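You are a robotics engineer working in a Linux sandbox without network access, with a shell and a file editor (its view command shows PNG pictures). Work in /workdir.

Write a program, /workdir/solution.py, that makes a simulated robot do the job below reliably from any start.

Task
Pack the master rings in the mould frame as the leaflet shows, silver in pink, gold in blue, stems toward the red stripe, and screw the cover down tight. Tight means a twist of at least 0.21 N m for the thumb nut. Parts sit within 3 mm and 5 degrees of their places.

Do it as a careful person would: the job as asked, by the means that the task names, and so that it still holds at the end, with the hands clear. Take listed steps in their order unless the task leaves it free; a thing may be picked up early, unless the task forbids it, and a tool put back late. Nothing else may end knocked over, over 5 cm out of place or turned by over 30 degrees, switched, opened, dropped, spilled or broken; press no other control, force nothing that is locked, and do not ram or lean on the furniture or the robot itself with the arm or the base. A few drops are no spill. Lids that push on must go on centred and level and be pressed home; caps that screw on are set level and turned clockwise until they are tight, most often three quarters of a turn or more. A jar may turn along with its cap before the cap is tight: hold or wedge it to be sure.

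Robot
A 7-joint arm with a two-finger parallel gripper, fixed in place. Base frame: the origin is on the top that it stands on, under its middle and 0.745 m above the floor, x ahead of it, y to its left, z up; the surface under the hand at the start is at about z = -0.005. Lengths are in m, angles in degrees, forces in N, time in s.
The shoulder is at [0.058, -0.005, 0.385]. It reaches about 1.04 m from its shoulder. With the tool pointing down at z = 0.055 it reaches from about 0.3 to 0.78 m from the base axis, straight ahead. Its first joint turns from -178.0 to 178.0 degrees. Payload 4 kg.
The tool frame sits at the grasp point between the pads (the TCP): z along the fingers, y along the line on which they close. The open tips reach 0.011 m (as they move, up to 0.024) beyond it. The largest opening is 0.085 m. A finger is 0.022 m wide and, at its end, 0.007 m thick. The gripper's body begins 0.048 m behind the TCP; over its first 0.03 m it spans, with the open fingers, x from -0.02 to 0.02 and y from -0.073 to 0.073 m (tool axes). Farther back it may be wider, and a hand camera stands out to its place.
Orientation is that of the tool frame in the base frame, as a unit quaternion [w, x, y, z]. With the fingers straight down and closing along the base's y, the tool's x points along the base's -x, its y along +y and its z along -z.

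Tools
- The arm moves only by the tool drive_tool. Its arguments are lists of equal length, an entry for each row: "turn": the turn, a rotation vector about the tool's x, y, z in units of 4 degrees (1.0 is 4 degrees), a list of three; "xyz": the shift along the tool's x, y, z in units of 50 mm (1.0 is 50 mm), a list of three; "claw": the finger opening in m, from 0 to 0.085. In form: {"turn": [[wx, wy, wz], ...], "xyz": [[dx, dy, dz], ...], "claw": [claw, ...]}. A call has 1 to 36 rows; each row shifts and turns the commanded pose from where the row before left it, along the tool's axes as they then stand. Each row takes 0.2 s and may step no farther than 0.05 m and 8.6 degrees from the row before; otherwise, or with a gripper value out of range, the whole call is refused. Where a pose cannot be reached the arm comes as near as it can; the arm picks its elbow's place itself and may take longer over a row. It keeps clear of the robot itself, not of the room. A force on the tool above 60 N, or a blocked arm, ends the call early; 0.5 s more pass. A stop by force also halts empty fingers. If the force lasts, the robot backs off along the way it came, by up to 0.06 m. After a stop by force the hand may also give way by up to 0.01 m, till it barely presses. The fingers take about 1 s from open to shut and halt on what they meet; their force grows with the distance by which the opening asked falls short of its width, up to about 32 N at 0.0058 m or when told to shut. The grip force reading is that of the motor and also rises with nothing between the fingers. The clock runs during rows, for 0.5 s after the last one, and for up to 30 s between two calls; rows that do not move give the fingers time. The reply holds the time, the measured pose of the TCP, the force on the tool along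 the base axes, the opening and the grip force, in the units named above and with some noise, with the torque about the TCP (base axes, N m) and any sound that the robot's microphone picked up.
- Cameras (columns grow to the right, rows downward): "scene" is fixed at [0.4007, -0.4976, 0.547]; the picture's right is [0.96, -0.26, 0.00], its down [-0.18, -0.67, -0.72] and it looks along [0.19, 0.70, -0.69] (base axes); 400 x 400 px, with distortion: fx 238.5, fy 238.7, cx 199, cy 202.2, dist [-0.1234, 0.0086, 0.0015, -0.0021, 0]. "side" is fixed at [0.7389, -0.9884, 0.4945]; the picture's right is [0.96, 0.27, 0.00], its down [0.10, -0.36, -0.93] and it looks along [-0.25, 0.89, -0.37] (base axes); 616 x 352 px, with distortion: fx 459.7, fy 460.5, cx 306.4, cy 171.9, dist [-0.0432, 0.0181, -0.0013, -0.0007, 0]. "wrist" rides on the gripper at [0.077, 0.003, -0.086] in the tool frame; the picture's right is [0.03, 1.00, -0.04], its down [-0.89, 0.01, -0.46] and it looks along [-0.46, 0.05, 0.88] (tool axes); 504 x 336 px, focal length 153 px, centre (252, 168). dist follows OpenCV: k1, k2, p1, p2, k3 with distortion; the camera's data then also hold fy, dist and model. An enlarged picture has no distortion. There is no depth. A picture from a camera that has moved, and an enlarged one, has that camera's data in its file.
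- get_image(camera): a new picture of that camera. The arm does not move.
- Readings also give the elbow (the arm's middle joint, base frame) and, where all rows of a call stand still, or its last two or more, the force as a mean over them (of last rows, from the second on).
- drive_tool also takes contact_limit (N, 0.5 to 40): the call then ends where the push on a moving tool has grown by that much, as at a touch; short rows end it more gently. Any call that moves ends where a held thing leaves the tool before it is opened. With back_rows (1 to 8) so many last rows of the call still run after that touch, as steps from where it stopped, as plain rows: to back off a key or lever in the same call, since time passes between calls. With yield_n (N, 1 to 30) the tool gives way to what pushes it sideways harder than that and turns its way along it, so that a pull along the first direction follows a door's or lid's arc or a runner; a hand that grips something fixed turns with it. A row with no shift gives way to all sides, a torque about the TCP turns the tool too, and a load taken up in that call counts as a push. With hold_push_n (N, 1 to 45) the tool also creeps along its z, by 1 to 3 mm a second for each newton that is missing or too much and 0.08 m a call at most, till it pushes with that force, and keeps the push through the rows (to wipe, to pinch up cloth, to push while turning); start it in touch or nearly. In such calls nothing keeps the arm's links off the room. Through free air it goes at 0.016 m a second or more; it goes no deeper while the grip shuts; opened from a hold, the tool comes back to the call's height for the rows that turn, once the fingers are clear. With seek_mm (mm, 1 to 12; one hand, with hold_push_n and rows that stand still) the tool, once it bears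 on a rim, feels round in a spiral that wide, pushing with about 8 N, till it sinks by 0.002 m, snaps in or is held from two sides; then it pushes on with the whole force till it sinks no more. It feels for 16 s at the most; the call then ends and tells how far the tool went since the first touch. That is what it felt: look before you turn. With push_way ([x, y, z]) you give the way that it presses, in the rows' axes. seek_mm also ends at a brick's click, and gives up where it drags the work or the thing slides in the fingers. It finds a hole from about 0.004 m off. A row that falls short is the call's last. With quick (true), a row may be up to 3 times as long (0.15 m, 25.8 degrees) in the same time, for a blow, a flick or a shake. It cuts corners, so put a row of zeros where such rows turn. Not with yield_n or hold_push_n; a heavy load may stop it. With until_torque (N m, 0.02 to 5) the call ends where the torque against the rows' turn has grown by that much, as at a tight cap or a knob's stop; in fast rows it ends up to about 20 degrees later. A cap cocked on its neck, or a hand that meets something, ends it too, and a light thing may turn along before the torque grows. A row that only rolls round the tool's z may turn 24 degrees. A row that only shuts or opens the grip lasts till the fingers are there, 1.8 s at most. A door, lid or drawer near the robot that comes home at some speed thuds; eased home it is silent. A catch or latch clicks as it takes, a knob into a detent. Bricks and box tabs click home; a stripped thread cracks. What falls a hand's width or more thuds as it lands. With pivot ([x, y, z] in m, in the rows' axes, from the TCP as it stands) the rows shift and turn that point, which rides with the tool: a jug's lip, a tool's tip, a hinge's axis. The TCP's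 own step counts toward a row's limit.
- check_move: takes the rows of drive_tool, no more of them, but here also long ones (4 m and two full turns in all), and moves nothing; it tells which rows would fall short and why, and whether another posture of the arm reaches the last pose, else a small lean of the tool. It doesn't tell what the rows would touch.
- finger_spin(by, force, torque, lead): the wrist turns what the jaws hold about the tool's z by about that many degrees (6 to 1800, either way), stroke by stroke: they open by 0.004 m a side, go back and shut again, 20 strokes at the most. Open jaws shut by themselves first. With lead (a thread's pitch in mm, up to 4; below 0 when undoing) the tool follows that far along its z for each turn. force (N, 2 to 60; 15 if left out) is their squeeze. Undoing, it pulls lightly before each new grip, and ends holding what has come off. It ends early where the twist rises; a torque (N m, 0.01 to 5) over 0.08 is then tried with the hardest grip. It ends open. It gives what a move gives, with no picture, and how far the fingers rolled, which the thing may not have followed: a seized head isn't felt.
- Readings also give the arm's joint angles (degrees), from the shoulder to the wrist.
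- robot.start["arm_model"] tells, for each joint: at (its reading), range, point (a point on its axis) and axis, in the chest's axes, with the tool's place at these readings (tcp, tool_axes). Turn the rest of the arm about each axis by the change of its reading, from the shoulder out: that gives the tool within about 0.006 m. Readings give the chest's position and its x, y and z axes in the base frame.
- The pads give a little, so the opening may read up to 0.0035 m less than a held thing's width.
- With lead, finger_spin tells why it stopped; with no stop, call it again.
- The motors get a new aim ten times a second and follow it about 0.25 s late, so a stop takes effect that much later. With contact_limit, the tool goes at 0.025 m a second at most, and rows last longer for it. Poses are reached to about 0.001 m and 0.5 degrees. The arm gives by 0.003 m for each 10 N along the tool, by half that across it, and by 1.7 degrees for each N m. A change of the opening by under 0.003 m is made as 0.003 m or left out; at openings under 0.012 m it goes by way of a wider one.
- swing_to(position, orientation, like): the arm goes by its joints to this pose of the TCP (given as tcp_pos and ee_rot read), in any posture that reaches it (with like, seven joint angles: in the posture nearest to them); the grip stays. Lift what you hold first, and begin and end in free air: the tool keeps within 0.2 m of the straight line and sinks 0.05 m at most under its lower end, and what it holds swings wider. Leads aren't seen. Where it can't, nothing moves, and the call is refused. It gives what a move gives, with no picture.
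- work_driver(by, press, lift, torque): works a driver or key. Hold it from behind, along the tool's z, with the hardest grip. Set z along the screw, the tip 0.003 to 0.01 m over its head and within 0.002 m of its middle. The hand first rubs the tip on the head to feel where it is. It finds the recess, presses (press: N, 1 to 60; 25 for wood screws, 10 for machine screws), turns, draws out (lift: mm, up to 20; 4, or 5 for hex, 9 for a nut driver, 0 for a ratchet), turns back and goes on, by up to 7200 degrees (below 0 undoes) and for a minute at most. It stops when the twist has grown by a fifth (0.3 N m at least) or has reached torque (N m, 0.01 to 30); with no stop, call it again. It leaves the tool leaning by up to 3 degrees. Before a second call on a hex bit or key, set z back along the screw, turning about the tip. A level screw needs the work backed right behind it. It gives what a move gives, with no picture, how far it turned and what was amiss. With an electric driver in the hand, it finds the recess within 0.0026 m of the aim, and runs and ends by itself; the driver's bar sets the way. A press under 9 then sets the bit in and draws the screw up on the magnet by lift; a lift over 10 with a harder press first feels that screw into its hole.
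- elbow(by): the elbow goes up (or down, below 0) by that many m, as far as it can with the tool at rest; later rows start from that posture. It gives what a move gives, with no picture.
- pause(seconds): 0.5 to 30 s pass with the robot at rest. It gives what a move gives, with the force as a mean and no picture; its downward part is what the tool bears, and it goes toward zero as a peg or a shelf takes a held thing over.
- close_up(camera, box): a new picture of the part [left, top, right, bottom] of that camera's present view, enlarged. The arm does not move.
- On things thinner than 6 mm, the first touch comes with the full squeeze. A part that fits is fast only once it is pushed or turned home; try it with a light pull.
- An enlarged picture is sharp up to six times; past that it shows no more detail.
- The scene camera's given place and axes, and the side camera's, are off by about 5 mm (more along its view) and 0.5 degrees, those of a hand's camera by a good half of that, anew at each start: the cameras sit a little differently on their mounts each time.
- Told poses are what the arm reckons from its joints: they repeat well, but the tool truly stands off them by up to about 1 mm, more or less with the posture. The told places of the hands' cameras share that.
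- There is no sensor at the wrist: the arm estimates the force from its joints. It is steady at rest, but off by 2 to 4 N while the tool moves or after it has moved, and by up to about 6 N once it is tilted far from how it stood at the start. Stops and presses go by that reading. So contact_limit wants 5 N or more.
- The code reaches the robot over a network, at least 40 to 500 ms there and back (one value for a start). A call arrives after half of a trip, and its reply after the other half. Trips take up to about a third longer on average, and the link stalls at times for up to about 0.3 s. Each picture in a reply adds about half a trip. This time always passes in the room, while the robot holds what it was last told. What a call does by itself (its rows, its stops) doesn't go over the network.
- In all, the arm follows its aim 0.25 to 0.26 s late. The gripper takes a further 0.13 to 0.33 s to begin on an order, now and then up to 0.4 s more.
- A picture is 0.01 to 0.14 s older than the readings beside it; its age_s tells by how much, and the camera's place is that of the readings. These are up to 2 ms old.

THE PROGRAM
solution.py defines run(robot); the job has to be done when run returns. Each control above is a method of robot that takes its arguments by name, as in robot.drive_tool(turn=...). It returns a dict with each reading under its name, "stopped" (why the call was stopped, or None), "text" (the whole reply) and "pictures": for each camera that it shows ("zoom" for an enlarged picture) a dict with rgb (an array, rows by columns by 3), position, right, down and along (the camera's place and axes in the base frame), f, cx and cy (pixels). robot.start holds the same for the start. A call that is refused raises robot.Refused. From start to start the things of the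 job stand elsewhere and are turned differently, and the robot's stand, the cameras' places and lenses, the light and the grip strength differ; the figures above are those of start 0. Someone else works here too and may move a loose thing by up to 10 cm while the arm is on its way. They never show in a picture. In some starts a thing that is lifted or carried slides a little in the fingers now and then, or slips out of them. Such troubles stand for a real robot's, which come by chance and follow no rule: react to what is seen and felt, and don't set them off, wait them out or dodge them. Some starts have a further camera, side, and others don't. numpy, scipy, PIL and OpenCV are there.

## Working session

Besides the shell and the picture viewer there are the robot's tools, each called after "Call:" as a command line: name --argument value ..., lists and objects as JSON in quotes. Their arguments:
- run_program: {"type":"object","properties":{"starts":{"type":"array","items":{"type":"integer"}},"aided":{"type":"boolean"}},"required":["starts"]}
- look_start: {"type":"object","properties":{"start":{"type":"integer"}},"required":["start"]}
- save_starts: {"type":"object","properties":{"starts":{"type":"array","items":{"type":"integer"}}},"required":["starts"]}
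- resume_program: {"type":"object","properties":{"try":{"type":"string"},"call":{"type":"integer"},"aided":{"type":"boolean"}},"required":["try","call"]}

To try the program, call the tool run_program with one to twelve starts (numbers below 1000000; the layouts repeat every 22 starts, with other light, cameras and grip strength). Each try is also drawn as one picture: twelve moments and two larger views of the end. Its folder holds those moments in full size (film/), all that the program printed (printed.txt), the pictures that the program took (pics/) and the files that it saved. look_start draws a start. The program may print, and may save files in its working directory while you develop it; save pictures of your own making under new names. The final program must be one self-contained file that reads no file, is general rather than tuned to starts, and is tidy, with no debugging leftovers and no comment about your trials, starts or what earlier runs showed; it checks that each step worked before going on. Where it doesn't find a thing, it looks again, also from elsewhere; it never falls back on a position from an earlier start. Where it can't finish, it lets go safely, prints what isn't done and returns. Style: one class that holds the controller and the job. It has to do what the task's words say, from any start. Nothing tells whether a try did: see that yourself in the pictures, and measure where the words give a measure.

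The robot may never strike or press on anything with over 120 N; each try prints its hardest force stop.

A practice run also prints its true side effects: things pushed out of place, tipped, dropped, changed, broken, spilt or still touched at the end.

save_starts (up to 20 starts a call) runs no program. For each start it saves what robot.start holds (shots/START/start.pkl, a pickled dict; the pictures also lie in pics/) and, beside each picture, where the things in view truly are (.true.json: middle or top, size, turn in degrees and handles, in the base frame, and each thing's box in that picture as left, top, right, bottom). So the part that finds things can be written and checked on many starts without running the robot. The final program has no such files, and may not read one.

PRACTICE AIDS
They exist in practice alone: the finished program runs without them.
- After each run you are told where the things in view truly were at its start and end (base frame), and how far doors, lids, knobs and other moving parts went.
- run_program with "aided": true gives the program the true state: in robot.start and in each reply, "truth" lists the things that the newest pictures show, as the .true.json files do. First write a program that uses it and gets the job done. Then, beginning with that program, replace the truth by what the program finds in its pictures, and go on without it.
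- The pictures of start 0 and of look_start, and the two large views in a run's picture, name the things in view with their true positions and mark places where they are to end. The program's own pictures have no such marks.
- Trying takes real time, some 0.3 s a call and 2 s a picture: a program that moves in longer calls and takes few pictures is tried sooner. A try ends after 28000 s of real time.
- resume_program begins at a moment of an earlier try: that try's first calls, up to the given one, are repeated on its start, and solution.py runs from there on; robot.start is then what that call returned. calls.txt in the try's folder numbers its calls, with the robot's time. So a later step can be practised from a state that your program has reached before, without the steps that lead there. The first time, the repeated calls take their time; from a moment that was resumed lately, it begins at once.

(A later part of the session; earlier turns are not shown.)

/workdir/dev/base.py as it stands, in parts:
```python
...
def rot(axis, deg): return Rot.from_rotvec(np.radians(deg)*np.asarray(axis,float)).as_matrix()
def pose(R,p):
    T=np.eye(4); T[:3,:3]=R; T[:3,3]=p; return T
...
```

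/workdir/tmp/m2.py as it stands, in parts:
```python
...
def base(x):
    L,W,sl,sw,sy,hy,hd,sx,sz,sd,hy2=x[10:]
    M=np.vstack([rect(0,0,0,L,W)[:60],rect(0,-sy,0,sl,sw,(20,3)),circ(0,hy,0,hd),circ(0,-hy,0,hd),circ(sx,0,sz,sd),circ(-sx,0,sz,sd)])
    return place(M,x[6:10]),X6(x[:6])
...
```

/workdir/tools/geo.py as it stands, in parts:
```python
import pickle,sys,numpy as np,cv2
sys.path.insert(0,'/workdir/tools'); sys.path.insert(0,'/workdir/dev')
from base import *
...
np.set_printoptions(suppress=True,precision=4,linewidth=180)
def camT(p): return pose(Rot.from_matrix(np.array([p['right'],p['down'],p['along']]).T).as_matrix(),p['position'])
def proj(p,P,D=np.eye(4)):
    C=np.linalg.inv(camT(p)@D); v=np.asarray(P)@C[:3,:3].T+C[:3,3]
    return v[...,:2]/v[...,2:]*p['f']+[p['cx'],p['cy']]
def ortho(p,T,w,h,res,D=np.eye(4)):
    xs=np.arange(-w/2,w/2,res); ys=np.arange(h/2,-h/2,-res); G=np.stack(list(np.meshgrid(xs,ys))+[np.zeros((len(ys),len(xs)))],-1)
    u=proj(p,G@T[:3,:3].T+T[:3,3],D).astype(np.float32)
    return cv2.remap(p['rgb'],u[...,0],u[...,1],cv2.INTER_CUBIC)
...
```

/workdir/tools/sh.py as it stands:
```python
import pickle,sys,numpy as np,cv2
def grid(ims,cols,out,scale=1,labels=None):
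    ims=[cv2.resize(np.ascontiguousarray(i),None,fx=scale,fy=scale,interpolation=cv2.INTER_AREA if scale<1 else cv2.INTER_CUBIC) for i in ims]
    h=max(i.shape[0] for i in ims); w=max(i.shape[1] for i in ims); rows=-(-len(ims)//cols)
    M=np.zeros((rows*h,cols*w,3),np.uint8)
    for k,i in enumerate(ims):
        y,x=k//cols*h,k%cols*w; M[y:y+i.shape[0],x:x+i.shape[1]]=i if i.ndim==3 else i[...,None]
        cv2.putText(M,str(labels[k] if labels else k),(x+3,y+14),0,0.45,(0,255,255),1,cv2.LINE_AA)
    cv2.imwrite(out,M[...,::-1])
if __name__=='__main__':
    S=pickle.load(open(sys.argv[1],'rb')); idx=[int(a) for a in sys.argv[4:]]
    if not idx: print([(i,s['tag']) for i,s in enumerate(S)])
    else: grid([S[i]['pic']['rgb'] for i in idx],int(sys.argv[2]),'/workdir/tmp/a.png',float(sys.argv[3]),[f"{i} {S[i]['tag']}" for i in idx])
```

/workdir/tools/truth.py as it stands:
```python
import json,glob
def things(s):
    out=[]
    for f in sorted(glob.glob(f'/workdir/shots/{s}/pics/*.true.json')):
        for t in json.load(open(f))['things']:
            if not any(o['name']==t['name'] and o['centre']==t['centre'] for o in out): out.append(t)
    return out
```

Call:
run_program --starts '[22,23,24,25,26,27,28,29,30,31]' --aided true

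```text
start 22: the program ran to its end; ended at 40 s after 61 calls; force stops 0; side effects: none; picture: runs/007_start22/film.png
truly, at the start (base frame, m): mould clamp base middle [0.333, -0.129, 0.021], turned 57.0 degrees; double mould frame middle [0.199, 0.033, 0.004], turned -42.0 degrees; cover plate middle [0.525, -0.29, 0.007], turned 144.0 degrees; guide pin middle [0.578, -0.128, 0.017], turned 161.0 degrees; rubber bed middle [0.401, 0.32, 0.0], turned 49.0 degrees; master ring middle [0.486, 0.031, 0.019], turned -97.0 degrees; rubber pad middle [0.367, 0.132, 0.01], turned -42.0 degrees; guide pin middle [0.591, -0.163, 0.017], turned 65.0 degrees; rubber bed middle [0.262, 0.193, 0.0], turned -40.0 degrees; master ring middle [0.486, 0.091, 0.019], turned -91.0 degrees; rubber pad middle [0.862, -0.219, 0.01], turned -15.0 degrees; thumb nut middle [0.531, -0.06, 0.002], turned 24.0 degrees; thumb nut middle [0.715, -0.237, 0.002], turned 33.0 degrees; ring rest middle [0.5, 0.06, 0.008], turned -91.0 degrees; leaflet middle [0.648, 0.156, 0.13], turned -44.0 degrees; pin block middle [0.6, -0.185, 0.002], turned -69.0 degrees
truly, at the end (base frame, m): mould clamp base middle [0.333, -0.129, 0.021], turned 57.0 degrees; double mould frame middle [0.199, 0.033, 0.004], turned -42.0 degrees; cover plate middle [0.525, -0.29, 0.007], turned 144.0 degrees; guide pin middle [0.578, -0.128, 0.017], turned 161.0 degrees; rubber bed middle [0.401, 0.32, 0.0], turned 49.0 degrees; master ring middle [0.486, 0.031, 0.019], turned -97.0 degrees; rubber pad middle [0.367, 0.132, 0.01], turned -42.0 degrees; guide pin middle [0.591, -0.163, 0.017], turned 65.0 degrees; rubber bed middle [0.262, 0.193, 0.0], turned -40.0 degrees; master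 ring middle [0.486, 0.091, 0.019], turned -91.0 degrees; rubber pad middle [0.862, -0.219, 0.01], turned -15.0 degrees; thumb nut middle [0.531, -0.06, 0.002], turned 24.0 degrees; thumb nut middle [0.715, -0.237, 0.002], turned 33.0 degrees
26.060150861740112

start 23: the program ran to its end; ended at 72 s after 61 calls; force stops 0; side effects: none; picture: runs/007_start23/film.png
truly, at the start (base frame, m): mould clamp base middle [0.339, -0.101, 0.02], turned -139.0 degrees; double mould frame middle [0.372, -0.375, 0.001], turned 63.0 degrees; cover plate middle [0.227, 0.071, 0.005], turned 135.0 degrees; guide pin middle [0.463, -0.169, 0.016], turned 96.0 degrees; rubber bed middle [0.28, 0.302, -0.002], turned 48.0 degrees; master ring middle [0.444, 0.034, 0.014], turned -70.0 degrees; rubber pad middle [0.333, 0.228, 0.007], turned -74.0 degrees; guide pin middle [0.487, -0.201, 0.016], turned -113.0 degrees; rubber bed middle [0.423, 0.124, -0.002], turned 141.0 degrees; master ring middle [0.463, -0.022, 0.014], turned -71.0 degrees; rubber pad middle [0.693, -0.317, 0.007], turned -76.0 degrees; thumb nut middle [0.588, -0.031, -0.001], turned 69.0 degrees; thumb nut middle [0.668, -0.114, -0.001], turned -35.0 degrees; ring rest middle [0.467, 0.012, 0.003], turned -71.0 degrees; pin block middle [0.502, -0.221, 0.0], turned -53.0 degrees; leaflet middle [0.602, 0.179, 0.12], turned -46.0 degrees
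truly, at the end (base frame, m): mould clamp base middle [0.339, -0.101, 0.02], turned -139.0 degrees; double mould frame middle [0.372, -0.375, 0.001], turned 63.0 degrees; cover plate middle [0.227, 0.071, 0.005], turned 135.0 degrees; guide pin middle [0.463, -0.169, 0.016], turned 96.0 degrees; rubber bed middle [0.28, 0.302, -0.002], turned 48.0 degrees; master ring middle [0.444, 0.034, 0.014], turned -70.0 degrees; rubber pad middle [0.333, 0.228, 0.007], turned -74.0 degrees; guide pin middle [0.487, -0.201, 0.016], turned -113.0 degrees; rubber bed middle [0.423, 0.124, -0.002], turned 141.0 degrees; master ring middle [0.463, -0.022, 0.014], turned -71.0 degrees; rubber pad middle [0.693, -0.317, 0.007], turned -76.0 degrees; thumb nut middle [0.588, -0.031, -0.001], turned 69.0 degrees; thumb nut middle [0.668, -0.114, -0.001], turned -35.0 degrees
35.68387484550476

start 24: the program ran to its end; ended at 39 s after 61 calls; force stops 0; side effects: none; picture: runs/007_start24/film.png
truly, at the start (base frame, m): mould clamp base middle [0.433, -0.257, 0.023], turned 93.0 degrees; double mould frame middle [0.26, -0.105, 0.005], turned -36.0 degrees; cover plate middle [0.642, -0.426, 0.009], turned -60.0 degrees; guide pin middle [0.646, -0.184, 0.019], turned 63.0 degrees; rubber bed middle [0.447, 0.25, 0.001], turned -14.0 degrees; master ring middle [0.572, -0.06, 0.018], turned -61.0 degrees; rubber pad middle [0.381, 0.134, 0.012], turned -40.0 degrees; guide pin middle [0.672, -0.212, 0.019], turned 136.0 degrees; rubber bed middle [0.531, -0.144, 0.001], turned 19.0 degrees; master ring middle [0.543, -0.006, 0.018], turned -79.0 degrees; rubber pad middle [0.87, -0.272, 0.012], turned -55.0 degrees; thumb nut middle [0.543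, -0.333, 0.003], turned -109.0 degrees; thumb nut middle [0.884, -0.215, 0.003], turned -78.0 degrees; wooden block middle [0.381, 0.134, 0.002], turned -40.0 degrees; leaflet middle [0.697, 0.068, 0.134], turned -39.0 degrees; ring rest middle [0.57, -0.027, 0.007], turned -61.0 degrees
truly, at the end (base frame, m): mould clamp base middle [0.433, -0.257, 0.023], turned 93.0 degrees; double mould frame middle [0.26, -0.105, 0.005], turned -36.0 degrees; cover plate middle [0.642, -0.426, 0.009], turned -60.0 degrees; guide pin middle [0.646, -0.184, 0.019], turned 63.0 degrees; rubber bed middle [0.447, 0.25, 0.001], turned -14.0 degrees; master ring middle [0.572, -0.06, 0.018], turned -61.0 degrees; rubber pad middle [0.381, 0.134, 0.012], turned -40.0 degrees; guide pin middle [0.672, -0.212, 0.019], turned 136.0 degrees; rubber bed middle [0.531, -0.144, 0.001], turned 19.0 degrees; master ring middle [0.543, -0.006, 0.018], turned -79.0 degrees; rubber pad middle [0.87, -0.272, 0.012], turned -55.0 degrees; thumb nut middle [0.543, -0.333, 0.003], turned -109.0 degrees; thumb nut middle [0.884, -0.215, 0.003], turned -78.0 degrees
25.09205412864685

start 25: the program ran to its end; ended at 38 s after 61 calls; force stops 0; side effects: none; picture: runs/007_start25/film.png
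truly, at the start (base frame, m): mould clamp base middle [0.351, 0.073, 0.025], turned -127.0 degrees; double mould frame middle [0.483, 0.301, 0.007], turned -130.0 degrees; cover plate middle [0.122, -0.146, 0.011], turned 28.0 degrees; guide pin middle [0.385, -0.161, 0.021], turned 63.0 degrees; rubber bed middle [0.718, 0.256, 0.003], turned 107.0 degrees; master ring middle [0.482, -0.023, 0.019], turned -151.0 degrees; rubber pad middle [0.745, 0.14, 0.013], turned -105.0 degrees; guide pin middle [0.357, -0.187, 0.021], turned -40.0 degrees; rubber bed middle [0.285, 0.244, 0.003], turned 159.0 degrees; master ring middle [0.534, 0.003, 0.019], turned -154.0 degrees; rubber pad middle [0.217, -0.255, 0.013], turned -135.0 degrees; thumb nut middle [0.431, -0.117, 0.005], turned 47.0 degrees; thumb nut middle [0.242, -0.324, 0.005], turned -16.0 degrees; mould carton middle [0.409, -0.392, 0.033], turned -118.0 degrees; pin block middle [0.339, -0.203, 0.005], turned -138.0 degrees; wooden block middle [0.217, -0.255, 0.004], turned -135.0 degrees
truly, at the end (base frame, m): mould clamp base middle [0.351, 0.073, 0.025], turned -127.0 degrees; double mould frame middle [0.483, 0.301, 0.007], turned -130.0 degrees; cover plate middle [0.122, -0.146, 0.011], turned 28.0 degrees; guide pin middle [0.385, -0.161, 0.021], turned 63.0 degrees; rubber bed middle [0.718, 0.256, 0.003], turned 107.0 degrees; master ring middle [0.482, -0.023, 0.019], turned -151.0 degrees; rubber pad middle [0.745, 0.14, 0.013], turned -105.0 degrees; guide pin middle [0.357, -0.187, 0.021], turned -40.0 degrees; rubber bed middle [0.285, 0.244, 0.003], turned 159.0 degrees; master ring middle [0.534, 0.003, 0.019], turned -154.0 degrees; rubber pad middle [0.217, -0.255, 0.013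], turned -135.0 degrees; thumb nut middle [0.431, -0.117, 0.005], turned 47.0 degrees; thumb nut middle [0.242, -0.324, 0.005], turned -16.0 degrees
25.800074338912964

start 26: the program ran to its end; ended at 40 s after 61 calls; force stops 0; side effects: none; picture: runs/007_start26/film.png
truly, at the start (base frame, m): mould clamp base middle [0.55, -0.106, 0.024], turned -49.0 degrees; double mould frame middle [0.294, -0.008, 0.006], turned 6.0 degrees; cover plate middle [0.729, -0.334, 0.01], turned 67.0 degrees; guide pin middle [0.751, -0.142, 0.02], turned -136.0 degrees; rubber bed middle [0.314, 0.258, 0.003], turned 112.0 degrees; master ring middle [0.571, 0.03, 0.019], turned -45.0 degrees; rubber pad middle [0.354, 0.165, 0.012], turned -75.0 degrees; guide pin middle [0.784, -0.16, 0.02], turned -65.0 degrees; rubber bed middle [0.401, -0.163, 0.003], turned -170.0 degrees; master ring middle [0.533, 0.063, 0.019], turned -23.0 degrees; rubber pad middle [0.945, -0.243, 0.012], turned -66.0 degrees; thumb nut middle [0.749, -0.096, 0.004], turned -47.0 degrees; thumb nut middle [0.567, -0.296, 0.004], turned -93.0 degrees; talc jar middle [0.402, 0.401, 0.048], turned -58.0 degrees; wooden block middle [0.354, 0.165, 0.003], turned -75.0 degrees; leaflet middle [0.735, 0.137, 0.14], turned -42.0 degrees
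truly, at the end (base frame, m): mould clamp base middle [0.55, -0.106, 0.024], turned -49.0 degrees; double mould frame middle [0.294, -0.008, 0.006], turned 6.0 degrees; cover plate middle [0.729, -0.334, 0.01], turned 67.0 degrees; guide pin middle [0.751, -0.142, 0.02], turned -136.0 degrees; rubber bed middle [0.314, 0.258, 0.003], turned 112.0 degrees; master ring middle [0.571, 0.03, 0.019], turned -45.0 degrees; rubber pad middle [0.354, 0.165, 0.012], turned -75.0 degrees; guide pin middle [0.784, -0.16, 0.02], turned -65.0 degrees; rubber bed middle [0.401, -0.163, 0.003], turned -170.0 degrees; master ring middle [0.533, 0.063, 0.019], turned -23.0 degrees; rubber pad middle [0.945, -0.243, 0.012], turned -66.0 degrees; thumb nut middle [0.749, -0.096, 0.004], turned -47.0 degrees; thumb nut middle [0.567, -0.296, 0.004], turned -93.0 degrees
25.18663763999939

start 27: the program ran to its end; ended at 37 s after 61 calls; force stops 0; side effects: none; picture: runs/007_start27/film.png
truly, at the start (base frame, m): mould clamp base middle [0.334, -0.14, 0.024], turned -156.0 degrees; double mould frame middle [0.503, -0.396, 0.007], turned 78.0 degrees; cover plate middle [0.222, 0.093, 0.01], turned 111.0 degrees; guide pin middle [0.542, -0.203, 0.02], turned -129.0 degrees; rubber bed middle [0.148, 0.298, 0.003], turned -154.0 degrees; master ring middle [0.408, 0.024, 0.02], turned -27.0 degrees; rubber pad middle [0.365, 0.217, 0.012], turned -81.0 degrees; guide pin middle [0.561, -0.235, 0.02], turned 63.0 degrees; rubber bed middle [0.307, 0.301, 0.003], turned 133.0 degrees; master ring middle [0.457, -0.001, 0.02], turned -37.0 degrees; rubber pad middle [0.721, -0.375, 0.012], turned -67.0 degrees; thumb nut middle [0.63, -0.439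, 0.005], turned -180.0 degrees; thumb nut middle [0.739, -0.228, 0.005], turned -82.0 degrees; wooden block middle [0.365, 0.217, 0.003], turned -81.0 degrees; talc jar middle [0.415, 0.478, 0.045], turned -29.0 degrees; ring rest middle [0.44, 0.024, 0.009], turned -27.0 degrees
truly, at the end (base frame, m): mould clamp base middle [0.334, -0.14, 0.024], turned -156.0 degrees; double mould frame middle [0.503, -0.396, 0.007], turned 78.0 degrees; cover plate middle [0.222, 0.093, 0.01], turned 111.0 degrees; guide pin middle [0.542, -0.203, 0.02], turned -129.0 degrees; rubber bed middle [0.148, 0.298, 0.003], turned -154.0 degrees; master ring middle [0.408, 0.024, 0.02], turned -27.0 degrees; rubber pad middle [0.365, 0.217, 0.012], turned -81.0 degrees; guide pin middle [0.561, -0.235, 0.02], turned 63.0 degrees; rubber bed middle [0.307, 0.301, 0.003], turned 133.0 degrees; master ring middle [0.457, -0.001, 0.02], turned -37.0 degrees; rubber pad middle [0.721, -0.375, 0.012], turned -67.0 degrees; thumb nut middle [0.63, -0.439, 0.005], turned -180.0 degrees; thumb nut middle [0.739, -0.228, 0.005], turned -82.0 degrees
24.682886838912964

start 28: the program ran to its end; ended at 37 s after 61 calls; force stops 0; side effects: none; picture: runs/007_start28/film.png
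truly, at the start (base frame, m): mould clamp base middle [0.39, -0.104, 0.024], turned -152.0 degrees; double mould frame middle [0.293, 0.023, 0.006], turned -140.0 degrees; cover plate middle [0.536, -0.342, 0.01], turned -118.0 degrees; guide pin middle [0.504, 0.047, 0.02], turned 137.0 degrees; rubber bed middle [0.47, 0.434, 0.003], turned -102.0 degrees; master ring middle [0.59, -0.184, 0.019], turned 153.0 degrees; rubber pad middle [0.297, 0.218, 0.013], turned -50.0 degrees; guide pin middle [0.477, 0.073, 0.02], turned 47.0 degrees; rubber bed middle [0.3, 0.402, 0.003], turned -163.0 degrees; master ring middle [0.647, -0.213, 0.019], turned 153.0 degrees; rubber pad middle [0.777, -0.126, 0.013], turned -21.0 degrees; thumb nut middle [0.837, -0.217, 0.004], turned -86.0 degrees; thumb nut middle [0.774, -0.071, 0.004], turned 70.0 degrees; ring rest middle [0.612, -0.211, 0.009], turned 153.0 degrees
truly, at the end (base frame, m): mould clamp base middle [0.39, -0.104, 0.024], turned -152.0 degrees; double mould frame middle [0.293, 0.023, 0.006], turned -140.0 degrees; cover plate middle [0.536, -0.342, 0.01], turned -118.0 degrees; guide pin middle [0.504, 0.047, 0.02], turned 137.0 degrees; rubber bed middle [0.47, 0.434, 0.003], turned -102.0 degrees; master ring middle [0.59, -0.184, 0.019], turned 153.0 degrees; rubber pad middle [0.297, 0.218, 0.013], turned -50.0 degrees; guide pin middle [0.477, 0.073, 0.02], turned 47.0 degrees; rubber bed middle [0.3, 0.402, 0.003], turned -163.0 degrees; master ring middle [0.647, -0.213, 0.019], turned 153.0 degrees; rubber pad middle [0.777, -0.126, 0.013], turned -21.0 degrees; thumb nut middle [0.837, -0.217, 0.004], turned -86.0 degrees; thumb nut middle [0.774, -0.071, 0.004], turned 70.0 degrees
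24.541179656982422

start 29: the program ran to its end; ended at 29 s after 61 calls; force stops 0; side effects: none; picture: runs/007_start29/film.png
truly, at the start (base frame, m): mould clamp base middle [0.427, 0.146, 0.02], turned -100.0 degrees; double mould frame middle [0.239, 0.135, 0.003], turned 1.0 degrees; cover plate middle [0.656, 0.11, 0.006], turned -19.0 degrees; guide pin middle [0.601, 0.242, 0.016], turned 153.0 degrees; rubber bed middle [0.034, 0.448, -0.001], turned 88.0 degrees; master ring middle [0.417, 0.374, 0.017], turned 5.0 degrees; rubber pad middle [0.062, 0.302, 0.009], turned -3.0 degrees; guide pin middle [0.639, 0.248, 0.016], turned 175.0 degrees; rubber bed middle [0.134, 0.393, -0.001], turned -95.0 degrees; master ring middle [0.355, 0.371, 0.017], turned -4.0 degrees; rubber pad middle [0.729, 0.42, 0.009], turned 10.0 degrees; thumb nut middle [0.816, 0.234, 0.001], turned 92.0 degrees; thumb nut middle [0.536, 0.334, 0.001], turned -88.0 degrees; ring rest middle [0.386, 0.386, 0.006], turned 5.0 degrees; pin block middle [0.662, 0.252, 0.001], turned 9.0 degrees; leaflet middle [0.429, 0.536, 0.133], turned 4.0 degrees
truly, at the end (base frame, m): mould clamp base middle [0.427, 0.146, 0.02], turned -100.0 degrees; double mould frame middle [0.239, 0.135, 0.003], turned 1.0 degrees; cover plate middle [0.656, 0.11, 0.006], turned -19.0 degrees; guide pin middle [0.601, 0.242, 0.016], turned 153.0 degrees; rubber bed middle [0.034, 0.448, -0.001], turned 88.0 degrees; master ring middle [0.417, 0.374, 0.017], turned 5.0 degrees; rubber pad middle [0.062, 0.302, 0.009], turned -3.0 degrees; guide pin middle [0.639, 0.248, 0.016], turned 175.0 degrees; rubber bed middle [0.134, 0.393, -0.001], turned -95.0 degrees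; master ring middle [0.355, 0.371, 0.017], turned -4.0 degrees; rubber pad middle [0.729, 0.42, 0.009], turned 10.0 degrees; thumb nut middle [0.816, 0.234, 0.001], turned 92.0 degrees; thumb nut middle [0.536, 0.334, 0.001], turned -88.0 degrees
21.830075979232788

start 30: the program ran to its end; ended at 29 s after 61 calls; force stops 0; side effects: none; picture: runs/007_start30/film.png
truly, at the start (base frame, m): mould clamp base middle [0.481, 0.182, 0.021], turned -17.0 degrees; double mould frame middle [0.219, 0.084, 0.004], turned 47.0 degrees; cover plate middle [0.748, 0.125, 0.007], turned 73.0 degrees; guide pin middle [0.339, 0.318, 0.017], turned -120.0 degrees; rubber bed middle [0.068, 0.272, 0.0], turned -131.0 degrees; master ring middle [0.606, 0.255, 0.019], turned 6.0 degrees; rubber pad middle [0.216, 0.25, 0.009], turned -11.0 degrees; guide pin middle [0.376, 0.319, 0.017], turned -94.0 degrees; rubber bed middle [0.01, 0.363, 0.0], turned -104.0 degrees; master ring middle [0.671, 0.262, 0.019], turned 9.0 degrees; rubber pad middle [0.858, 0.353, 0.009], turned 24.0 degrees; thumb nut middle [0.742, 0.279, 0.002], turned -68.0 degrees; thumb nut middle [0.5, 0.062, 0.002], turned -154.0 degrees; pin block middle [0.4, 0.319, 0.002], turned 1.0 degrees; ring rest middle [0.637, 0.273, 0.007], turned 6.0 degrees; leaflet middle [0.376, 0.481, 0.128], turned 8.0 degrees
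truly, at the end (base frame, m): mould clamp base middle [0.481, 0.182, 0.021], turned -17.0 degrees; double mould frame middle [0.219, 0.084, 0.004], turned 47.0 degrees; cover plate middle [0.748, 0.125, 0.007], turned 73.0 degrees; rubber bed middle [0.068, 0.272, 0.0], turned -131.0 degrees; master ring middle [0.606, 0.255, 0.019], turned 6.0 degrees; rubber pad middle [0.216, 0.25, 0.009], turned -11.0 degrees; rubber bed middle [0.01, 0.363, 0.0], turned -104.0 degrees; master ring middle [0.671, 0.262, 0.019], turned 9.0 degrees; rubber pad middle [0.858, 0.353, 0.009], turned 24.0 degrees; thumb nut middle [0.742, 0.279, 0.002], turned -68.0 degrees; thumb nut middle [0.5, 0.062, 0.002], turned -154.0 degrees
21.449939012527466

start 31: the program ran to its end; ended at 34 s after 61 calls; force stops 0; side effects: none; picture: runs/007_start31/film.png
truly, at the start (base frame, m): mould clamp base middle [0.325, 0.03, 0.022], turned -38.0 degrees; double mould frame middle [0.226, 0.25, 0.005], turned -12.0 degrees; cover plate middle [0.295, -0.161, 0.009], turned -46.0 degrees; guide pin middle [0.432, -0.072, 0.019], turned 51.0 degrees; rubber bed middle [0.324, 0.498, 0.002], turned -166.0 degrees; master ring middle [0.406, 0.096, 0.02], turned -52.0 degrees; rubber pad middle [0.014, 0.313, 0.01], turned -27.0 degrees; guide pin middle [0.448, -0.106, 0.019], turned 26.0 degrees; rubber bed middle [0.174, -0.069, 0.002], turned 48.0 degrees; master ring middle [0.37, 0.151, 0.02], turned -57.0 degrees; rubber pad middle [0.646, -0.112, 0.01], turned -39.0 degrees; thumb nut middle [0.579, -0.035, 0.003], turned -21.0 degrees; thumb nut middle [0.589, -0.209, 0.003], turned -45.0 degrees; pin block middle [0.458, -0.128, 0.004], turned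 -66.0 degrees; leaflet middle [0.548, 0.24, 0.123], turned -46.0 degrees; ring rest middle [0.399, 0.132, 0.009], turned -57.0 degrees
truly, at the end (base frame, m): mould clamp base middle [0.325, 0.03, 0.022], turned -38.0 degrees; double mould frame middle [0.226, 0.25, 0.005], turned -12.0 degrees; cover plate middle [0.295, -0.161, 0.009], turned -46.0 degrees; guide pin middle [0.432, -0.072, 0.019], turned 51.0 degrees; rubber bed middle [0.324, 0.498, 0.002], turned -166.0 degrees; master ring middle [0.406, 0.096, 0.02], turned -52.0 degrees; rubber pad middle [0.014, 0.313, 0.01], turned -27.0 degrees; guide pin middle [0.448, -0.106, 0.019], turned 26.0 degrees; rubber bed middle [0.174, -0.069, 0.002], turned 48.0 degrees; master ring middle [0.37, 0.151, 0.02], turned -57.0 degrees; rubber pad middle [0.646, -0.112, 0.01], turned -39.0 degrees; thumb nut middle [0.579, -0.035, 0.003], turned -21.0 degrees; thumb nut middle [0.589, -0.209, 0.003], turned -45.0 degrees
23.400070190429688
```

Call:
run_program --starts '[32,33,34,35,36,37,38,39,40,41]' --aided true

```text
start 32: the program ran to its end; ended at 42 s after 61 calls; force stops 0; side effects: none; picture: runs/008_start32/film.png
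truly, at the start (base frame, m): mould clamp base middle [0.517, -0.132, 0.019], turned -45.0 degrees; double mould frame middle [0.668, -0.314, 0.002], turned 146.0 degrees; cover plate middle [0.38, 0.037, 0.006], turned 139.0 degrees; guide pin middle [0.622, -0.026, 0.015], turned 161.0 degrees; rubber bed middle [0.269, -0.111, -0.001], turned -83.0 degrees; master ring middle [0.762, -0.263, 0.016], turned 131.0 degrees; rubber pad middle [0.311, 0.16, 0.008], turned -65.0 degrees; guide pin middle [0.593, -0.002, 0.015], turned 48.0 degrees; rubber bed middle [0.484, 0.272, -0.001], turned -100.0 degrees; master ring middle [0.724, -0.219, 0.016], turned 132.0 degrees; rubber pad middle [0.892, -0.271, 0.008], turned -66.0 degrees; thumb nut middle [0.772, -0.206, 0.0], turned -146.0 degrees; thumb nut middle [0.648, -0.165, 0.0], turned 155.0 degrees; leaflet middle [0.714, 0.087, 0.135], turned -42.0 degrees; pin block middle [0.575, 0.012, 0.0], turned 141.0 degrees; wooden block middle [0.311, 0.16, -0.001], turned -65.0 degrees
truly, at the end (base frame, m): mould clamp base middle [0.517, -0.132, 0.019], turned -45.0 degrees; double mould frame middle [0.668, -0.314, 0.002], turned 146.0 degrees; cover plate middle [0.38, 0.037, 0.006], turned 139.0 degrees; guide pin middle [0.622, -0.026, 0.015], turned 161.0 degrees; rubber bed middle [0.269, -0.111, -0.001], turned -83.0 degrees; master ring middle [0.762, -0.263, 0.016], turned 131.0 degrees; rubber pad middle [0.311, 0.16, 0.008], turned -65.0 degrees; guide pin middle [0.593, -0.002, 0.015], turned 48.0 degrees; rubber bed middle [0.484, 0.272, -0.001], turned -100.0 degrees; master ring middle [0.724, -0.219, 0.016], turned 132.0 degrees; rubber pad middle [0.892, -0.271, 0.008], turned -66.0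 degrees; thumb nut middle [0.772, -0.206, 0.0], turned -146.0 degrees; thumb nut middle [0.648, -0.165, 0.0], turned 155.0 degrees
26.082556009292603

start 33: the program ran to its end; ended at 38 s after 61 calls; force stops 0; side effects: none; picture: runs/008_start33/film.png
truly, at the start (base frame, m): mould clamp base middle [0.491, 0.157, 0.022], turned -17.0 degrees; double mould frame middle [0.263, 0.15, 0.004], turned -6.0 degrees; cover plate middle [0.523, -0.019, 0.008], turned -25.0 degrees; guide pin middle [0.649, 0.252, 0.018], turned -174.0 degrees; rubber bed middle [0.14, 0.451, 0.001], turned -124.0 degrees; master ring middle [0.429, 0.286, 0.017], turned -5.0 degrees; rubber pad middle [0.202, 0.267, 0.011], turned 19.0 degrees; guide pin middle [0.684, 0.263, 0.018], turned -42.0 degrees; rubber bed middle [0.024, 0.366, 0.001], turned -174.0 degrees; master ring middle [0.488, 0.272, 0.017], turned -12.0 degrees; rubber pad middle [0.735, 0.135, 0.011], turned 12.0 degrees; thumb nut middle [0.481, 0.355, 0.003], turned -177.0 degrees; thumb nut middle [0.712, 0.263, 0.018], turned -162.0 degrees; talc jar middle [0.051, 0.545, 0.044], turned 23.0 degrees; leaflet middle [0.478, 0.48, 0.125], turned -2.0 degrees; wooden block middle [0.202, 0.267, 0.002], turned 19.0 degrees
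truly, at the end (base frame, m): mould clamp base middle [0.491, 0.157, 0.022], turned -17.0 degrees; double mould frame middle [0.263, 0.15, 0.004], turned -6.0 degrees; cover plate middle [0.523, -0.019, 0.008], turned -25.0 degrees; guide pin middle [0.649, 0.252, 0.018], turned -174.0 degrees; rubber bed middle [0.14, 0.451, 0.001], turned -124.0 degrees; master ring middle [0.429, 0.286, 0.017], turned -5.0 degrees; rubber pad middle [0.202, 0.267, 0.011], turned 19.0 degrees; guide pin middle [0.684, 0.263, 0.018], turned -42.0 degrees; rubber bed middle [0.024, 0.366, 0.001], turned -174.0 degrees; master ring middle [0.488, 0.272, 0.017], turned -12.0 degrees; rubber pad middle [0.735, 0.135, 0.011], turned 12.0 degrees; thumb nut middle [0.481, 0.355, 0.003], turned -177.0 degrees; thumb nut middle [0.712, 0.263, 0.018], turned -162.0 degrees
24.327594757080078

start 34: the program ran to its end; ended at 47 s after 61 calls; force stops 0; side effects: none; picture: runs/008_start34/film.png
truly, at the start (base frame, m): mould clamp base middle [0.453, 0.162, 0.02], turned 164.0 degrees; double mould frame middle [0.673, 0.048, 0.003], turned 38.0 degrees; cover plate middle [0.191, 0.131, 0.007], turned 6.0 degrees; guide pin middle [0.618, 0.193, 0.017], turned -176.0 degrees; rubber bed middle [-0.015, 0.263, 0.0], turned -38.0 degrees; master ring middle [0.435, 0.323, 0.018], turned 33.0 degrees; rubber pad middle [0.093, 0.298, 0.008], turned -22.0 degrees; guide pin middle [0.655, 0.2, 0.017], turned 67.0 degrees; rubber bed middle [0.188, 0.426, 0.0], turned -168.0 degrees; master ring middle [0.387, 0.292, 0.018], turned 33.0 degrees; rubber pad middle [0.855, 0.332, 0.008], turned -20.0 degrees; thumb nut middle [0.708, 0.354, 0.001], turned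 10.0 degrees; thumb nut middle [0.535, 0.307, 0.001], turned 87.0 degrees; leaflet middle [0.458, 0.51, 0.122], turned -1.0 degrees; ring rest middle [0.404, 0.319, 0.007], turned 33.0 degrees; pin block middle [0.677, 0.205, 0.002], turned 12.0 degrees
truly, at the end (base frame, m): mould clamp base middle [0.453, 0.162, 0.02], turned 164.0 degrees; double mould frame middle [0.673, 0.048, 0.003], turned 38.0 degrees; cover plate middle [0.191, 0.131, 0.007], turned 6.0 degrees; guide pin middle [0.618, 0.193, 0.017], turned -176.0 degrees; rubber bed middle [-0.015, 0.263, 0.0], turned -38.0 degrees; master ring middle [0.435, 0.323, 0.018], turned 33.0 degrees; rubber pad middle [0.093, 0.298, 0.008], turned -22.0 degrees; guide pin middle [0.655, 0.2, 0.017], turned 67.0 degrees; rubber bed middle [0.188, 0.426, 0.0], turned -168.0 degrees; master ring middle [0.387, 0.292, 0.018], turned 33.0 degrees; rubber pad middle [0.855, 0.332, 0.008], turned -20.0 degrees; thumb nut middle [0.708, 0.354, 0.001], turned 10.0 degrees; thumb nut middle [0.535, 0.307, 0.001], turned 87.0 degrees
27.659919261932373

start 35: the program ran to its end; ended at 45 s after 61 calls; force stops 0; side effects: none; picture: runs/008_start35/film.png
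truly, at the start (base frame, m): mould clamp base middle [0.509, -0.001, 0.025], turned 109.0 degrees; double mould frame middle [0.281, 0.149, 0.007], turned 8.0 degrees; cover plate middle [0.745, 0.08, 0.011], turned -177.0 degrees; guide pin middle [0.566, 0.193, 0.021], turned -59.0 degrees; rubber bed middle [0.048, 0.334, 0.003], turned -98.0 degrees; master ring middle [0.441, 0.189, 0.021], turned -25.0 degrees; rubber pad middle [0.161, 0.343, 0.012], turned 24.0 degrees; guide pin middle [0.604, 0.205, 0.021], turned -79.0 degrees; rubber bed middle [0.243, 0.012, 0.003], turned 49.0 degrees; master ring middle [0.495, 0.168, 0.021], turned -21.0 degrees; rubber pad middle [0.749, 0.389, 0.012], turned -26.0 degrees; thumb nut middle [0.615, 0.353, 0.005], turned -4.0 degrees; thumb nut middle [0.669, 0.32, 0.005], turned -150.0 degrees; ring rest middle [0.473, 0.191, 0.01], turned -21.0 degrees
truly, at the end (base frame, m): mould clamp base middle [0.509, -0.001, 0.025], turned 109.0 degrees; double mould frame middle [0.281, 0.149, 0.007], turned 8.0 degrees; cover plate middle [0.745, 0.08, 0.011], turned -177.0 degrees; guide pin middle [0.566, 0.193, 0.021], turned -59.0 degrees; rubber bed middle [0.048, 0.334, 0.003], turned -98.0 degrees; master ring middle [0.441, 0.189, 0.021], turned -25.0 degrees; rubber pad middle [0.161, 0.343, 0.012], turned 24.0 degrees; guide pin middle [0.604, 0.205, 0.021], turned -79.0 degrees; rubber bed middle [0.243, 0.012, 0.003], turned 49.0 degrees; master ring middle [0.495, 0.168, 0.021], turned -21.0 degrees; rubber pad middle [0.749, 0.389, 0.012], turned -26.0 degrees; thumb nut middle [0.615, 0.353, 0.005], turned -4.0 degrees; thumb nut middle [0.669, 0.32, 0.005], turned -150.0 degrees
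26.348726987838745

start 36: the program ran to its end; ended at 40 s after 61 calls; force stops 0; side effects: none; picture: runs/008_start36/film.png
truly, at the start (base frame, m): mould clamp base middle [0.475, 0.064, 0.025], turned 106.0 degrees; double mould frame middle [0.775, 0.066, 0.006], turned -7.0 degrees; cover plate middle [0.225, 0.112, 0.01], turned -173.0 degrees; guide pin middle [0.65, 0.286, 0.021], turned 164.0 degrees; rubber bed middle [0.324, 0.319, 0.003], turned -167.0 degrees; master ring middle [0.46, 0.287, 0.021], turned -16.0 degrees; rubber pad middle [0.155, 0.276, 0.012], turned 11.0 degrees; guide pin middle [0.69, 0.279, 0.021], turned -148.0 degrees; rubber bed middle [0.16, 0.371, 0.003], turned 102.0 degrees; master ring middle [0.515, 0.272, 0.021], turned -26.0 degrees; rubber pad middle [0.866, 0.187, 0.012], turned 18.0 degrees; thumb nut middle [0.669, 0.169, 0.004], turned 139.0 degrees; thumb nut middle [0.61, 0.256, 0.004], turned 156.0 degrees
truly, at the end (base frame, m): mould clamp base middle [0.475, 0.064, 0.025], turned 106.0 degrees; double mould frame middle [0.775, 0.066, 0.006], turned -7.0 degrees; cover plate middle [0.225, 0.112, 0.01], turned -173.0 degrees; guide pin middle [0.65, 0.286, 0.021], turned 164.0 degrees; rubber bed middle [0.324, 0.319, 0.003], turned -167.0 degrees; master ring middle [0.46, 0.287, 0.021], turned -16.0 degrees; rubber pad middle [0.155, 0.276, 0.012], turned 11.0 degrees; guide pin middle [0.69, 0.279, 0.021], turned -148.0 degrees; rubber bed middle [0.16, 0.371, 0.003], turned 102.0 degrees; master ring middle [0.515, 0.272, 0.021], turned -26.0 degrees; rubber pad middle [0.866, 0.187, 0.012], turned 18.0 degrees; thumb nut middle [0.669, 0.169, 0.004], turned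 139.0 degrees; thumb nut middle [0.61, 0.256, 0.004], turned 156.0 degrees
25.78445553779602

start 37: the program ran to its end; ended at 33 s after 61 calls; force stops 0; side effects: none; picture: runs/008_start37/film.png
truly, at the start (base frame, m): mould clamp base middle [0.221, 0.414, 0.02], turned -113.0 degrees; double mould frame middle [0.186, 0.203, 0.002], turned -17.0 degrees; cover plate middle [0.134, 0.663, 0.006], turned -77.0 degrees; guide pin middle [0.323, 0.25, 0.016], turned 162.0 degrees; rubber bed middle [0.257, 0.604, -0.001], turned -74.0 degrees; master ring middle [0.358, 0.461, 0.017], turned -91.0 degrees; rubber pad middle [0.242, 0.778, 0.008], turned -70.0 degrees; guide pin middle [0.328, 0.211, 0.016], turned 55.0 degrees; rubber bed middle [0.541, 0.694, -0.001], turned -112.0 degrees; master ring middle [0.358, 0.402, 0.017], turned -90.0 degrees; rubber pad middle [0.323, 0.049, 0.008], turned -91.0 degrees; thumb nut middle [0.302, 0.093, 0.0], turned 152.0 degrees; thumb nut middle [0.378, 0.25, 0.0], turned -71.0 degrees; leaflet middle [0.524, 0.415, 0.123], turned -90.0 degrees; ring rest middle [0.372, 0.431, 0.005], turned -90.0 degrees; pin block middle [0.331, 0.186, 0.001], turned -83.0 degrees
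truly, at the end (base frame, m): mould clamp base middle [0.221, 0.414, 0.02], turned -113.0 degrees; double mould frame middle [0.186, 0.203, 0.002], turned -17.0 degrees; cover plate middle [0.134, 0.663, 0.006], turned -77.0 degrees; guide pin middle [0.323, 0.25, 0.016], turned 162.0 degrees; rubber bed middle [0.257, 0.604, -0.001], turned -74.0 degrees; master ring middle [0.358, 0.461, 0.017], turned -91.0 degrees; rubber pad middle [0.242, 0.778, 0.008], turned -70.0 degrees; guide pin middle [0.328, 0.211, 0.016], turned 55.0 degrees; rubber bed middle [0.541, 0.694, -0.001], turned -112.0 degrees; master ring middle [0.358, 0.402, 0.017], turned -90.0 degrees; rubber pad middle [0.323, 0.049, 0.008], turned -91.0 degrees; thumb nut middle [0.302, 0.093, 0.0], turned 152.0 degrees; thumb nut middle [0.378, 0.25, 0.0], turned -71.0 degrees
24.41787362098694

start 38: the program ran to its end; ended at 29 s after 61 calls; force stops 0; side effects: none; picture: runs/008_start38/film.png
truly, at the start (base frame, m): mould clamp base middle [0.364, -0.134, 0.019], turned 119.0 degrees; double mould frame middle [0.208, 0.09, 0.0], turned -40.0 degrees; cover plate middle [0.512, -0.417, 0.004], turned 53.0 degrees; guide pin middle [0.582, -0.253, 0.015], turned -82.0 degrees; rubber bed middle [0.365, 0.343, -0.003], turned -131.0 degrees; master ring middle [0.506, -0.038, 0.014], turned 7.0 degrees; rubber pad middle [0.384, 0.219, 0.006], turned -43.0 degrees; guide pin middle [0.605, -0.285, 0.015], turned 118.0 degrees; rubber bed middle [0.648, -0.134, -0.003], turned 47.0 degrees; master ring middle [0.572, -0.029, 0.014], turned 15.0 degrees; rubber pad middle [0.825, -0.228, 0.006], turned -59.0 degrees; thumb nut middle [0.822, -0.35, -0.002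], turned 95.0 degrees; thumb nut middle [0.67, -0.161, 0.01], turned -114.0 degrees; leaflet middle [0.656, 0.14, 0.119], turned -43.0 degrees; wooden block middle [0.384, 0.219, -0.003], turned -43.0 degrees; ring rest middle [0.536, -0.019, 0.003], turned 7.0 degrees
truly, at the end (base frame, m): mould clamp base middle [0.364, -0.134, 0.019], turned 119.0 degrees; double mould frame middle [0.208, 0.09, 0.0], turned -40.0 degrees; cover plate middle [0.512, -0.417, 0.004], turned 53.0 degrees; guide pin middle [0.582, -0.253, 0.015], turned -82.0 degrees; rubber bed middle [0.365, 0.343, -0.003], turned -131.0 degrees; master ring middle [0.506, -0.038, 0.014], turned 7.0 degrees; rubber pad middle [0.384, 0.219, 0.006], turned -43.0 degrees; guide pin middle [0.605, -0.285, 0.015], turned 118.0 degrees; rubber bed middle [0.648, -0.134, -0.003], turned 47.0 degrees; master ring middle [0.572, -0.029, 0.014], turned 15.0 degrees; rubber pad middle [0.825, -0.228, 0.006], turned -59.0 degrees; thumb nut middle [0.822, -0.35, -0.002], turned 95.0 degrees; thumb nut middle [0.67, -0.161, 0.01], turned -114.0 degrees
20.610987901687622

start 39: the program ran to its end; ended at 44 s after 61 calls; force stops 0; side effects: none; picture: runs/008_start39/film.png
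truly, at the start (base frame, m): mould clamp base middle [0.497, 0.109, 0.021], turned -176.0 degrees; double mould frame middle [0.322, 0.311, 0.003], turned 24.0 degrees; cover plate middle [0.779, 0.083, 0.007], turned -125.0 degrees; guide pin middle [0.628, 0.329, 0.017], turned 39.0 degrees; rubber bed middle [0.142, 0.496, 0.0], turned -43.0 degrees; master ring middle [0.48, 0.386, 0.018], turned -36.0 degrees; rubber pad middle [0.145, 0.34, 0.008], turned -37.0 degrees; guide pin middle [0.665, 0.314, 0.017], turned 101.0 degrees; rubber bed middle [-0.014, 0.49, 0.0], turned -24.0 degrees; master ring middle [0.531, 0.352, 0.018], turned -32.0 degrees; rubber pad middle [0.886, 0.301, 0.008], turned 12.0 degrees; thumb nut middle [0.755, 0.419, 0.001], turned 53.0 degrees; thumb nut middle [0.65, 0.108, 0.001], turned -101.0 degrees; pin block middle [0.688, 0.304, 0.002], turned -23.0 degrees; ring rest middle [0.513, 0.38, 0.006], turned -32.0 degrees
truly, at the end (base frame, m): mould clamp base middle [0.497, 0.109, 0.021], turned -176.0 degrees; double mould frame middle [0.322, 0.311, 0.003], turned 24.0 degrees; cover plate middle [0.779, 0.083, 0.007], turned -125.0 degrees; guide pin middle [0.628, 0.329, 0.017], turned 39.0 degrees; rubber bed middle [0.142, 0.496, 0.0], turned -43.0 degrees; master ring middle [0.48, 0.386, 0.018], turned -36.0 degrees; rubber pad middle [0.145, 0.34, 0.008], turned -37.0 degrees; guide pin middle [0.665, 0.314, 0.017], turned 101.0 degrees; rubber bed middle [-0.014, 0.49, 0.0], turned -24.0 degrees; master ring middle [0.531, 0.352, 0.018], turned -32.0 degrees; rubber pad middle [0.886, 0.301, 0.008], turned 12.0 degrees; thumb nut middle [0.755, 0.419, 0.001], turned 53.0 degrees; thumb nut middle [0.65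, 0.108, 0.001], turned -101.0 degrees
26.98812508583069

start 40: the program ran to its end; ended at 31 s after 61 calls; force stops 0; side effects: none; picture: runs/008_start40/film.png
truly, at the start (base frame, m): mould clamp base middle [0.339, -0.202, 0.021], turned -15.0 degrees; double mould frame middle [0.24, 0.015, 0.004], turned -63.0 degrees; cover plate middle [0.393, -0.43, 0.007], turned -74.0 degrees; guide pin middle [0.612, -0.134, 0.017], turned 62.0 degrees; rubber bed middle [0.439, 0.002, 0.0], turned -39.0 degrees; master ring middle [0.668, -0.258, 0.018], turned 118.0 degrees; rubber pad middle [0.381, 0.149, 0.011], turned -19.0 degrees; guide pin middle [0.575, -0.124, 0.017], turned -113.0 degrees; rubber bed middle [0.312, 0.244, 0.0], turned -103.0 degrees; master ring middle [0.693, -0.314, 0.018], turned 114.0 degrees; rubber pad middle [0.595, -0.356, 0.011], turned -75.0 degrees; thumb nut middle [0.681, -0.478, 0.002], turned -23.0 degrees; thumb nut middle [0.725, -0.239, 0.002], turned -55.0 degrees; leaflet middle [0.666, 0.027, 0.127], turned -50.0 degrees; pin block middle [0.552, -0.118, 0.002], turned 165.0 degrees; wooden block middle [0.381, 0.149, 0.001], turned -19.0 degrees
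truly, at the end (base frame, m): mould clamp base middle [0.339, -0.202, 0.021], turned -15.0 degrees; double mould frame middle [0.24, 0.015, 0.004], turned -63.0 degrees; cover plate middle [0.393, -0.43, 0.007], turned -74.0 degrees; guide pin middle [0.612, -0.134, 0.017], turned 62.0 degrees; rubber bed middle [0.439, 0.002, 0.0], turned -39.0 degrees; master ring middle [0.668, -0.258, 0.018], turned 118.0 degrees; rubber pad middle [0.381, 0.149, 0.011], turned -19.0 degrees; guide pin middle [0.575, -0.124, 0.017], turned -113.0 degrees; rubber bed middle [0.312, 0.244, 0.0], turned -103.0 degrees; master ring middle [0.693, -0.314, 0.018], turned 114.0 degrees; rubber pad middle [0.595, -0.356, 0.011], turned -75.0 degrees; thumb nut middle [0.681, -0.478, 0.002], turned -23.0 degrees; thumb nut middle [0.725, -0.239, 0.002], turned -55.0 degrees
21.911468029022217

start 41: the program ran to its end; ended at 46 s after 61 calls; force stops 0; side effects: none; picture: runs/008_start41/film.png
truly, at the start (base frame, m): mould clamp base middle [0.46, 0.192, 0.022], turned -137.0 degrees; double mould frame middle [0.231, 0.175, 0.004], turned 27.0 degrees; cover plate middle [0.696, 0.257, 0.008], turned 19.0 degrees; guide pin middle [0.551, 0.466, 0.019], turned -169.0 degrees; rubber bed middle [0.108, 0.62, 0.001], turned -118.0 degrees; master ring middle [0.374, 0.42, 0.018], turned -8.0 degrees; rubber pad middle [0.11, 0.444, 0.011], turned -27.0 degrees; guide pin middle [0.59, 0.461, 0.019], turned 144.0 degrees; rubber bed middle [0.269, 0.319, 0.001], turned -19.0 degrees; master ring middle [0.435, 0.411, 0.018], turned -5.0 degrees; rubber pad middle [0.832, 0.449, 0.011], turned -17.0 degrees; thumb nut middle [0.503, 0.394, 0.002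], turned 39.0 degrees; thumb nut middle [0.746, 0.486, 0.002], turned -77.0 degrees; ring rest middle [0.406, 0.43, 0.007], turned -8.0 degrees; leaflet middle [0.416, 0.614, 0.134], turned 4.0 degrees; pin block middle [0.614, 0.458, 0.003], turned -7.0 degrees
truly, at the end (base frame, m): mould clamp base middle [0.46, 0.192, 0.022], turned -137.0 degrees; double mould frame middle [0.231, 0.175, 0.004], turned 27.0 degrees; cover plate middle [0.696, 0.257, 0.008], turned 19.0 degrees; guide pin middle [0.551, 0.466, 0.019], turned -169.0 degrees; rubber bed middle [0.108, 0.62, 0.001], turned -118.0 degrees; master ring middle [0.374, 0.42, 0.018], turned -8.0 degrees; rubber pad middle [0.11, 0.444, 0.011], turned -27.0 degrees; guide pin middle [0.59, 0.461, 0.019], turned 144.0 degrees; rubber bed middle [0.269, 0.319, 0.001], turned -19.0 degrees; master ring middle [0.435, 0.411, 0.018], turned -5.0 degrees; rubber pad middle [0.832, 0.449, 0.011], turned -17.0 degrees; thumb nut middle [0.503, 0.394, 0.002], turned 39.0 degrees; thumb nut middle [0.746, 0.486, 0.002], turned -77.0 degrees
28.65584945678711
```

```bash
cd /workdir; mkdir -p data; for d in runs/00[78]_start*; do n=${d##*start}; mv $d/shots.pkl data/survey$n.pkl; grep -c -E "refused|no ik|stopped" $d/log.txt; done | tr '\n' ' '; du -sh data runs; df -h . | tail -1
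```

```text
1 1 1 1 1 1 1 2 2 2 1 2 2 2 2 1 2 2 2 1 470M	data
322M	runs
/dev/vda        252G  2.2G   79G   3% /
```

```bash
cd /workdir; grep -h -E "refused|no ik|stopped" runs/007_start22/log.txt runs/008_start39/log.txt | cut -c1-250
cat > tmp/m3.py <<'EOF'
import sys; sys.path.insert(0,'/workdir/tools')
from geo import *
ims=[];lab=[]
for n in range(22,42):
    S=pickle.load(open(f'/workdir/data/survey{n}.pkl','rb'))
    L=[t for s in S for t in (s['truth'] or [])+S[0]['start']['truth'] if t['name']=='leaflet']
    if not L: print(n,'none'); continue
    b=[t for t in S[0]['start']['truth'] if t['name']=='mould clamp base'][0]
    t=min(L,key=lambda t:np.linalg.norm(np.subtract(t['centre'],b['centre'])))
    w,d,h=t['size']; R=rot(Z,t['yaw']); lean=22
    foot=np.array([*t['centre'][:2],t['foot_top_z'][0]])+R@[0,-d/2,0]
    T=pose(R@rot(X,90-lean),foot)@pose(np.eye(3),[w*.37,h*.78,0])
    def sc(s):
        p=s['pic']; u=proj(p,T[:3,3]); v=p['position']-T[:3,3]
        return (30<u[0]<474 and 25<u[1]<(170 if s['tag']=='wide' else 310) and v@p['along']<0)*p['f']/np.linalg.norm(v)**2*(v@T[:3,2])
    s=max(S,key=sc); ims.append(ortho(s['pic'],T,.14,.12,.0008)); lab.append(n)
grid(ims,7,'/workdir/tmp/a.png',1,lab)
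S=pickle.load(open(f'/workdir/data/survey31.pkl','rb'))
ims=[]
for i,z in ((21,.1),(6,.1),(36,.1),(21,0.0)):
    im=ortho(S[i]['pic'],pose(np.eye(3),[0,0,z]),.5,.5,.00125)
    for k in range(0,400,40): im[k,::4]=(0,255,0); im[::4,k]=(0,255,0)
    ims.append(cv2.convertScaleAbs(im,alpha=1.6))
grid(ims,4,'/workdir/tmp/b.png')
EOF
python3 tmp/m3.py
```

```text
refused it found no way there; nothing moved
refused it found no way there; nothing moved
refused it found no way there; nothing moved
25 none
27 none
28 none
35 none
36 none
39 none
```

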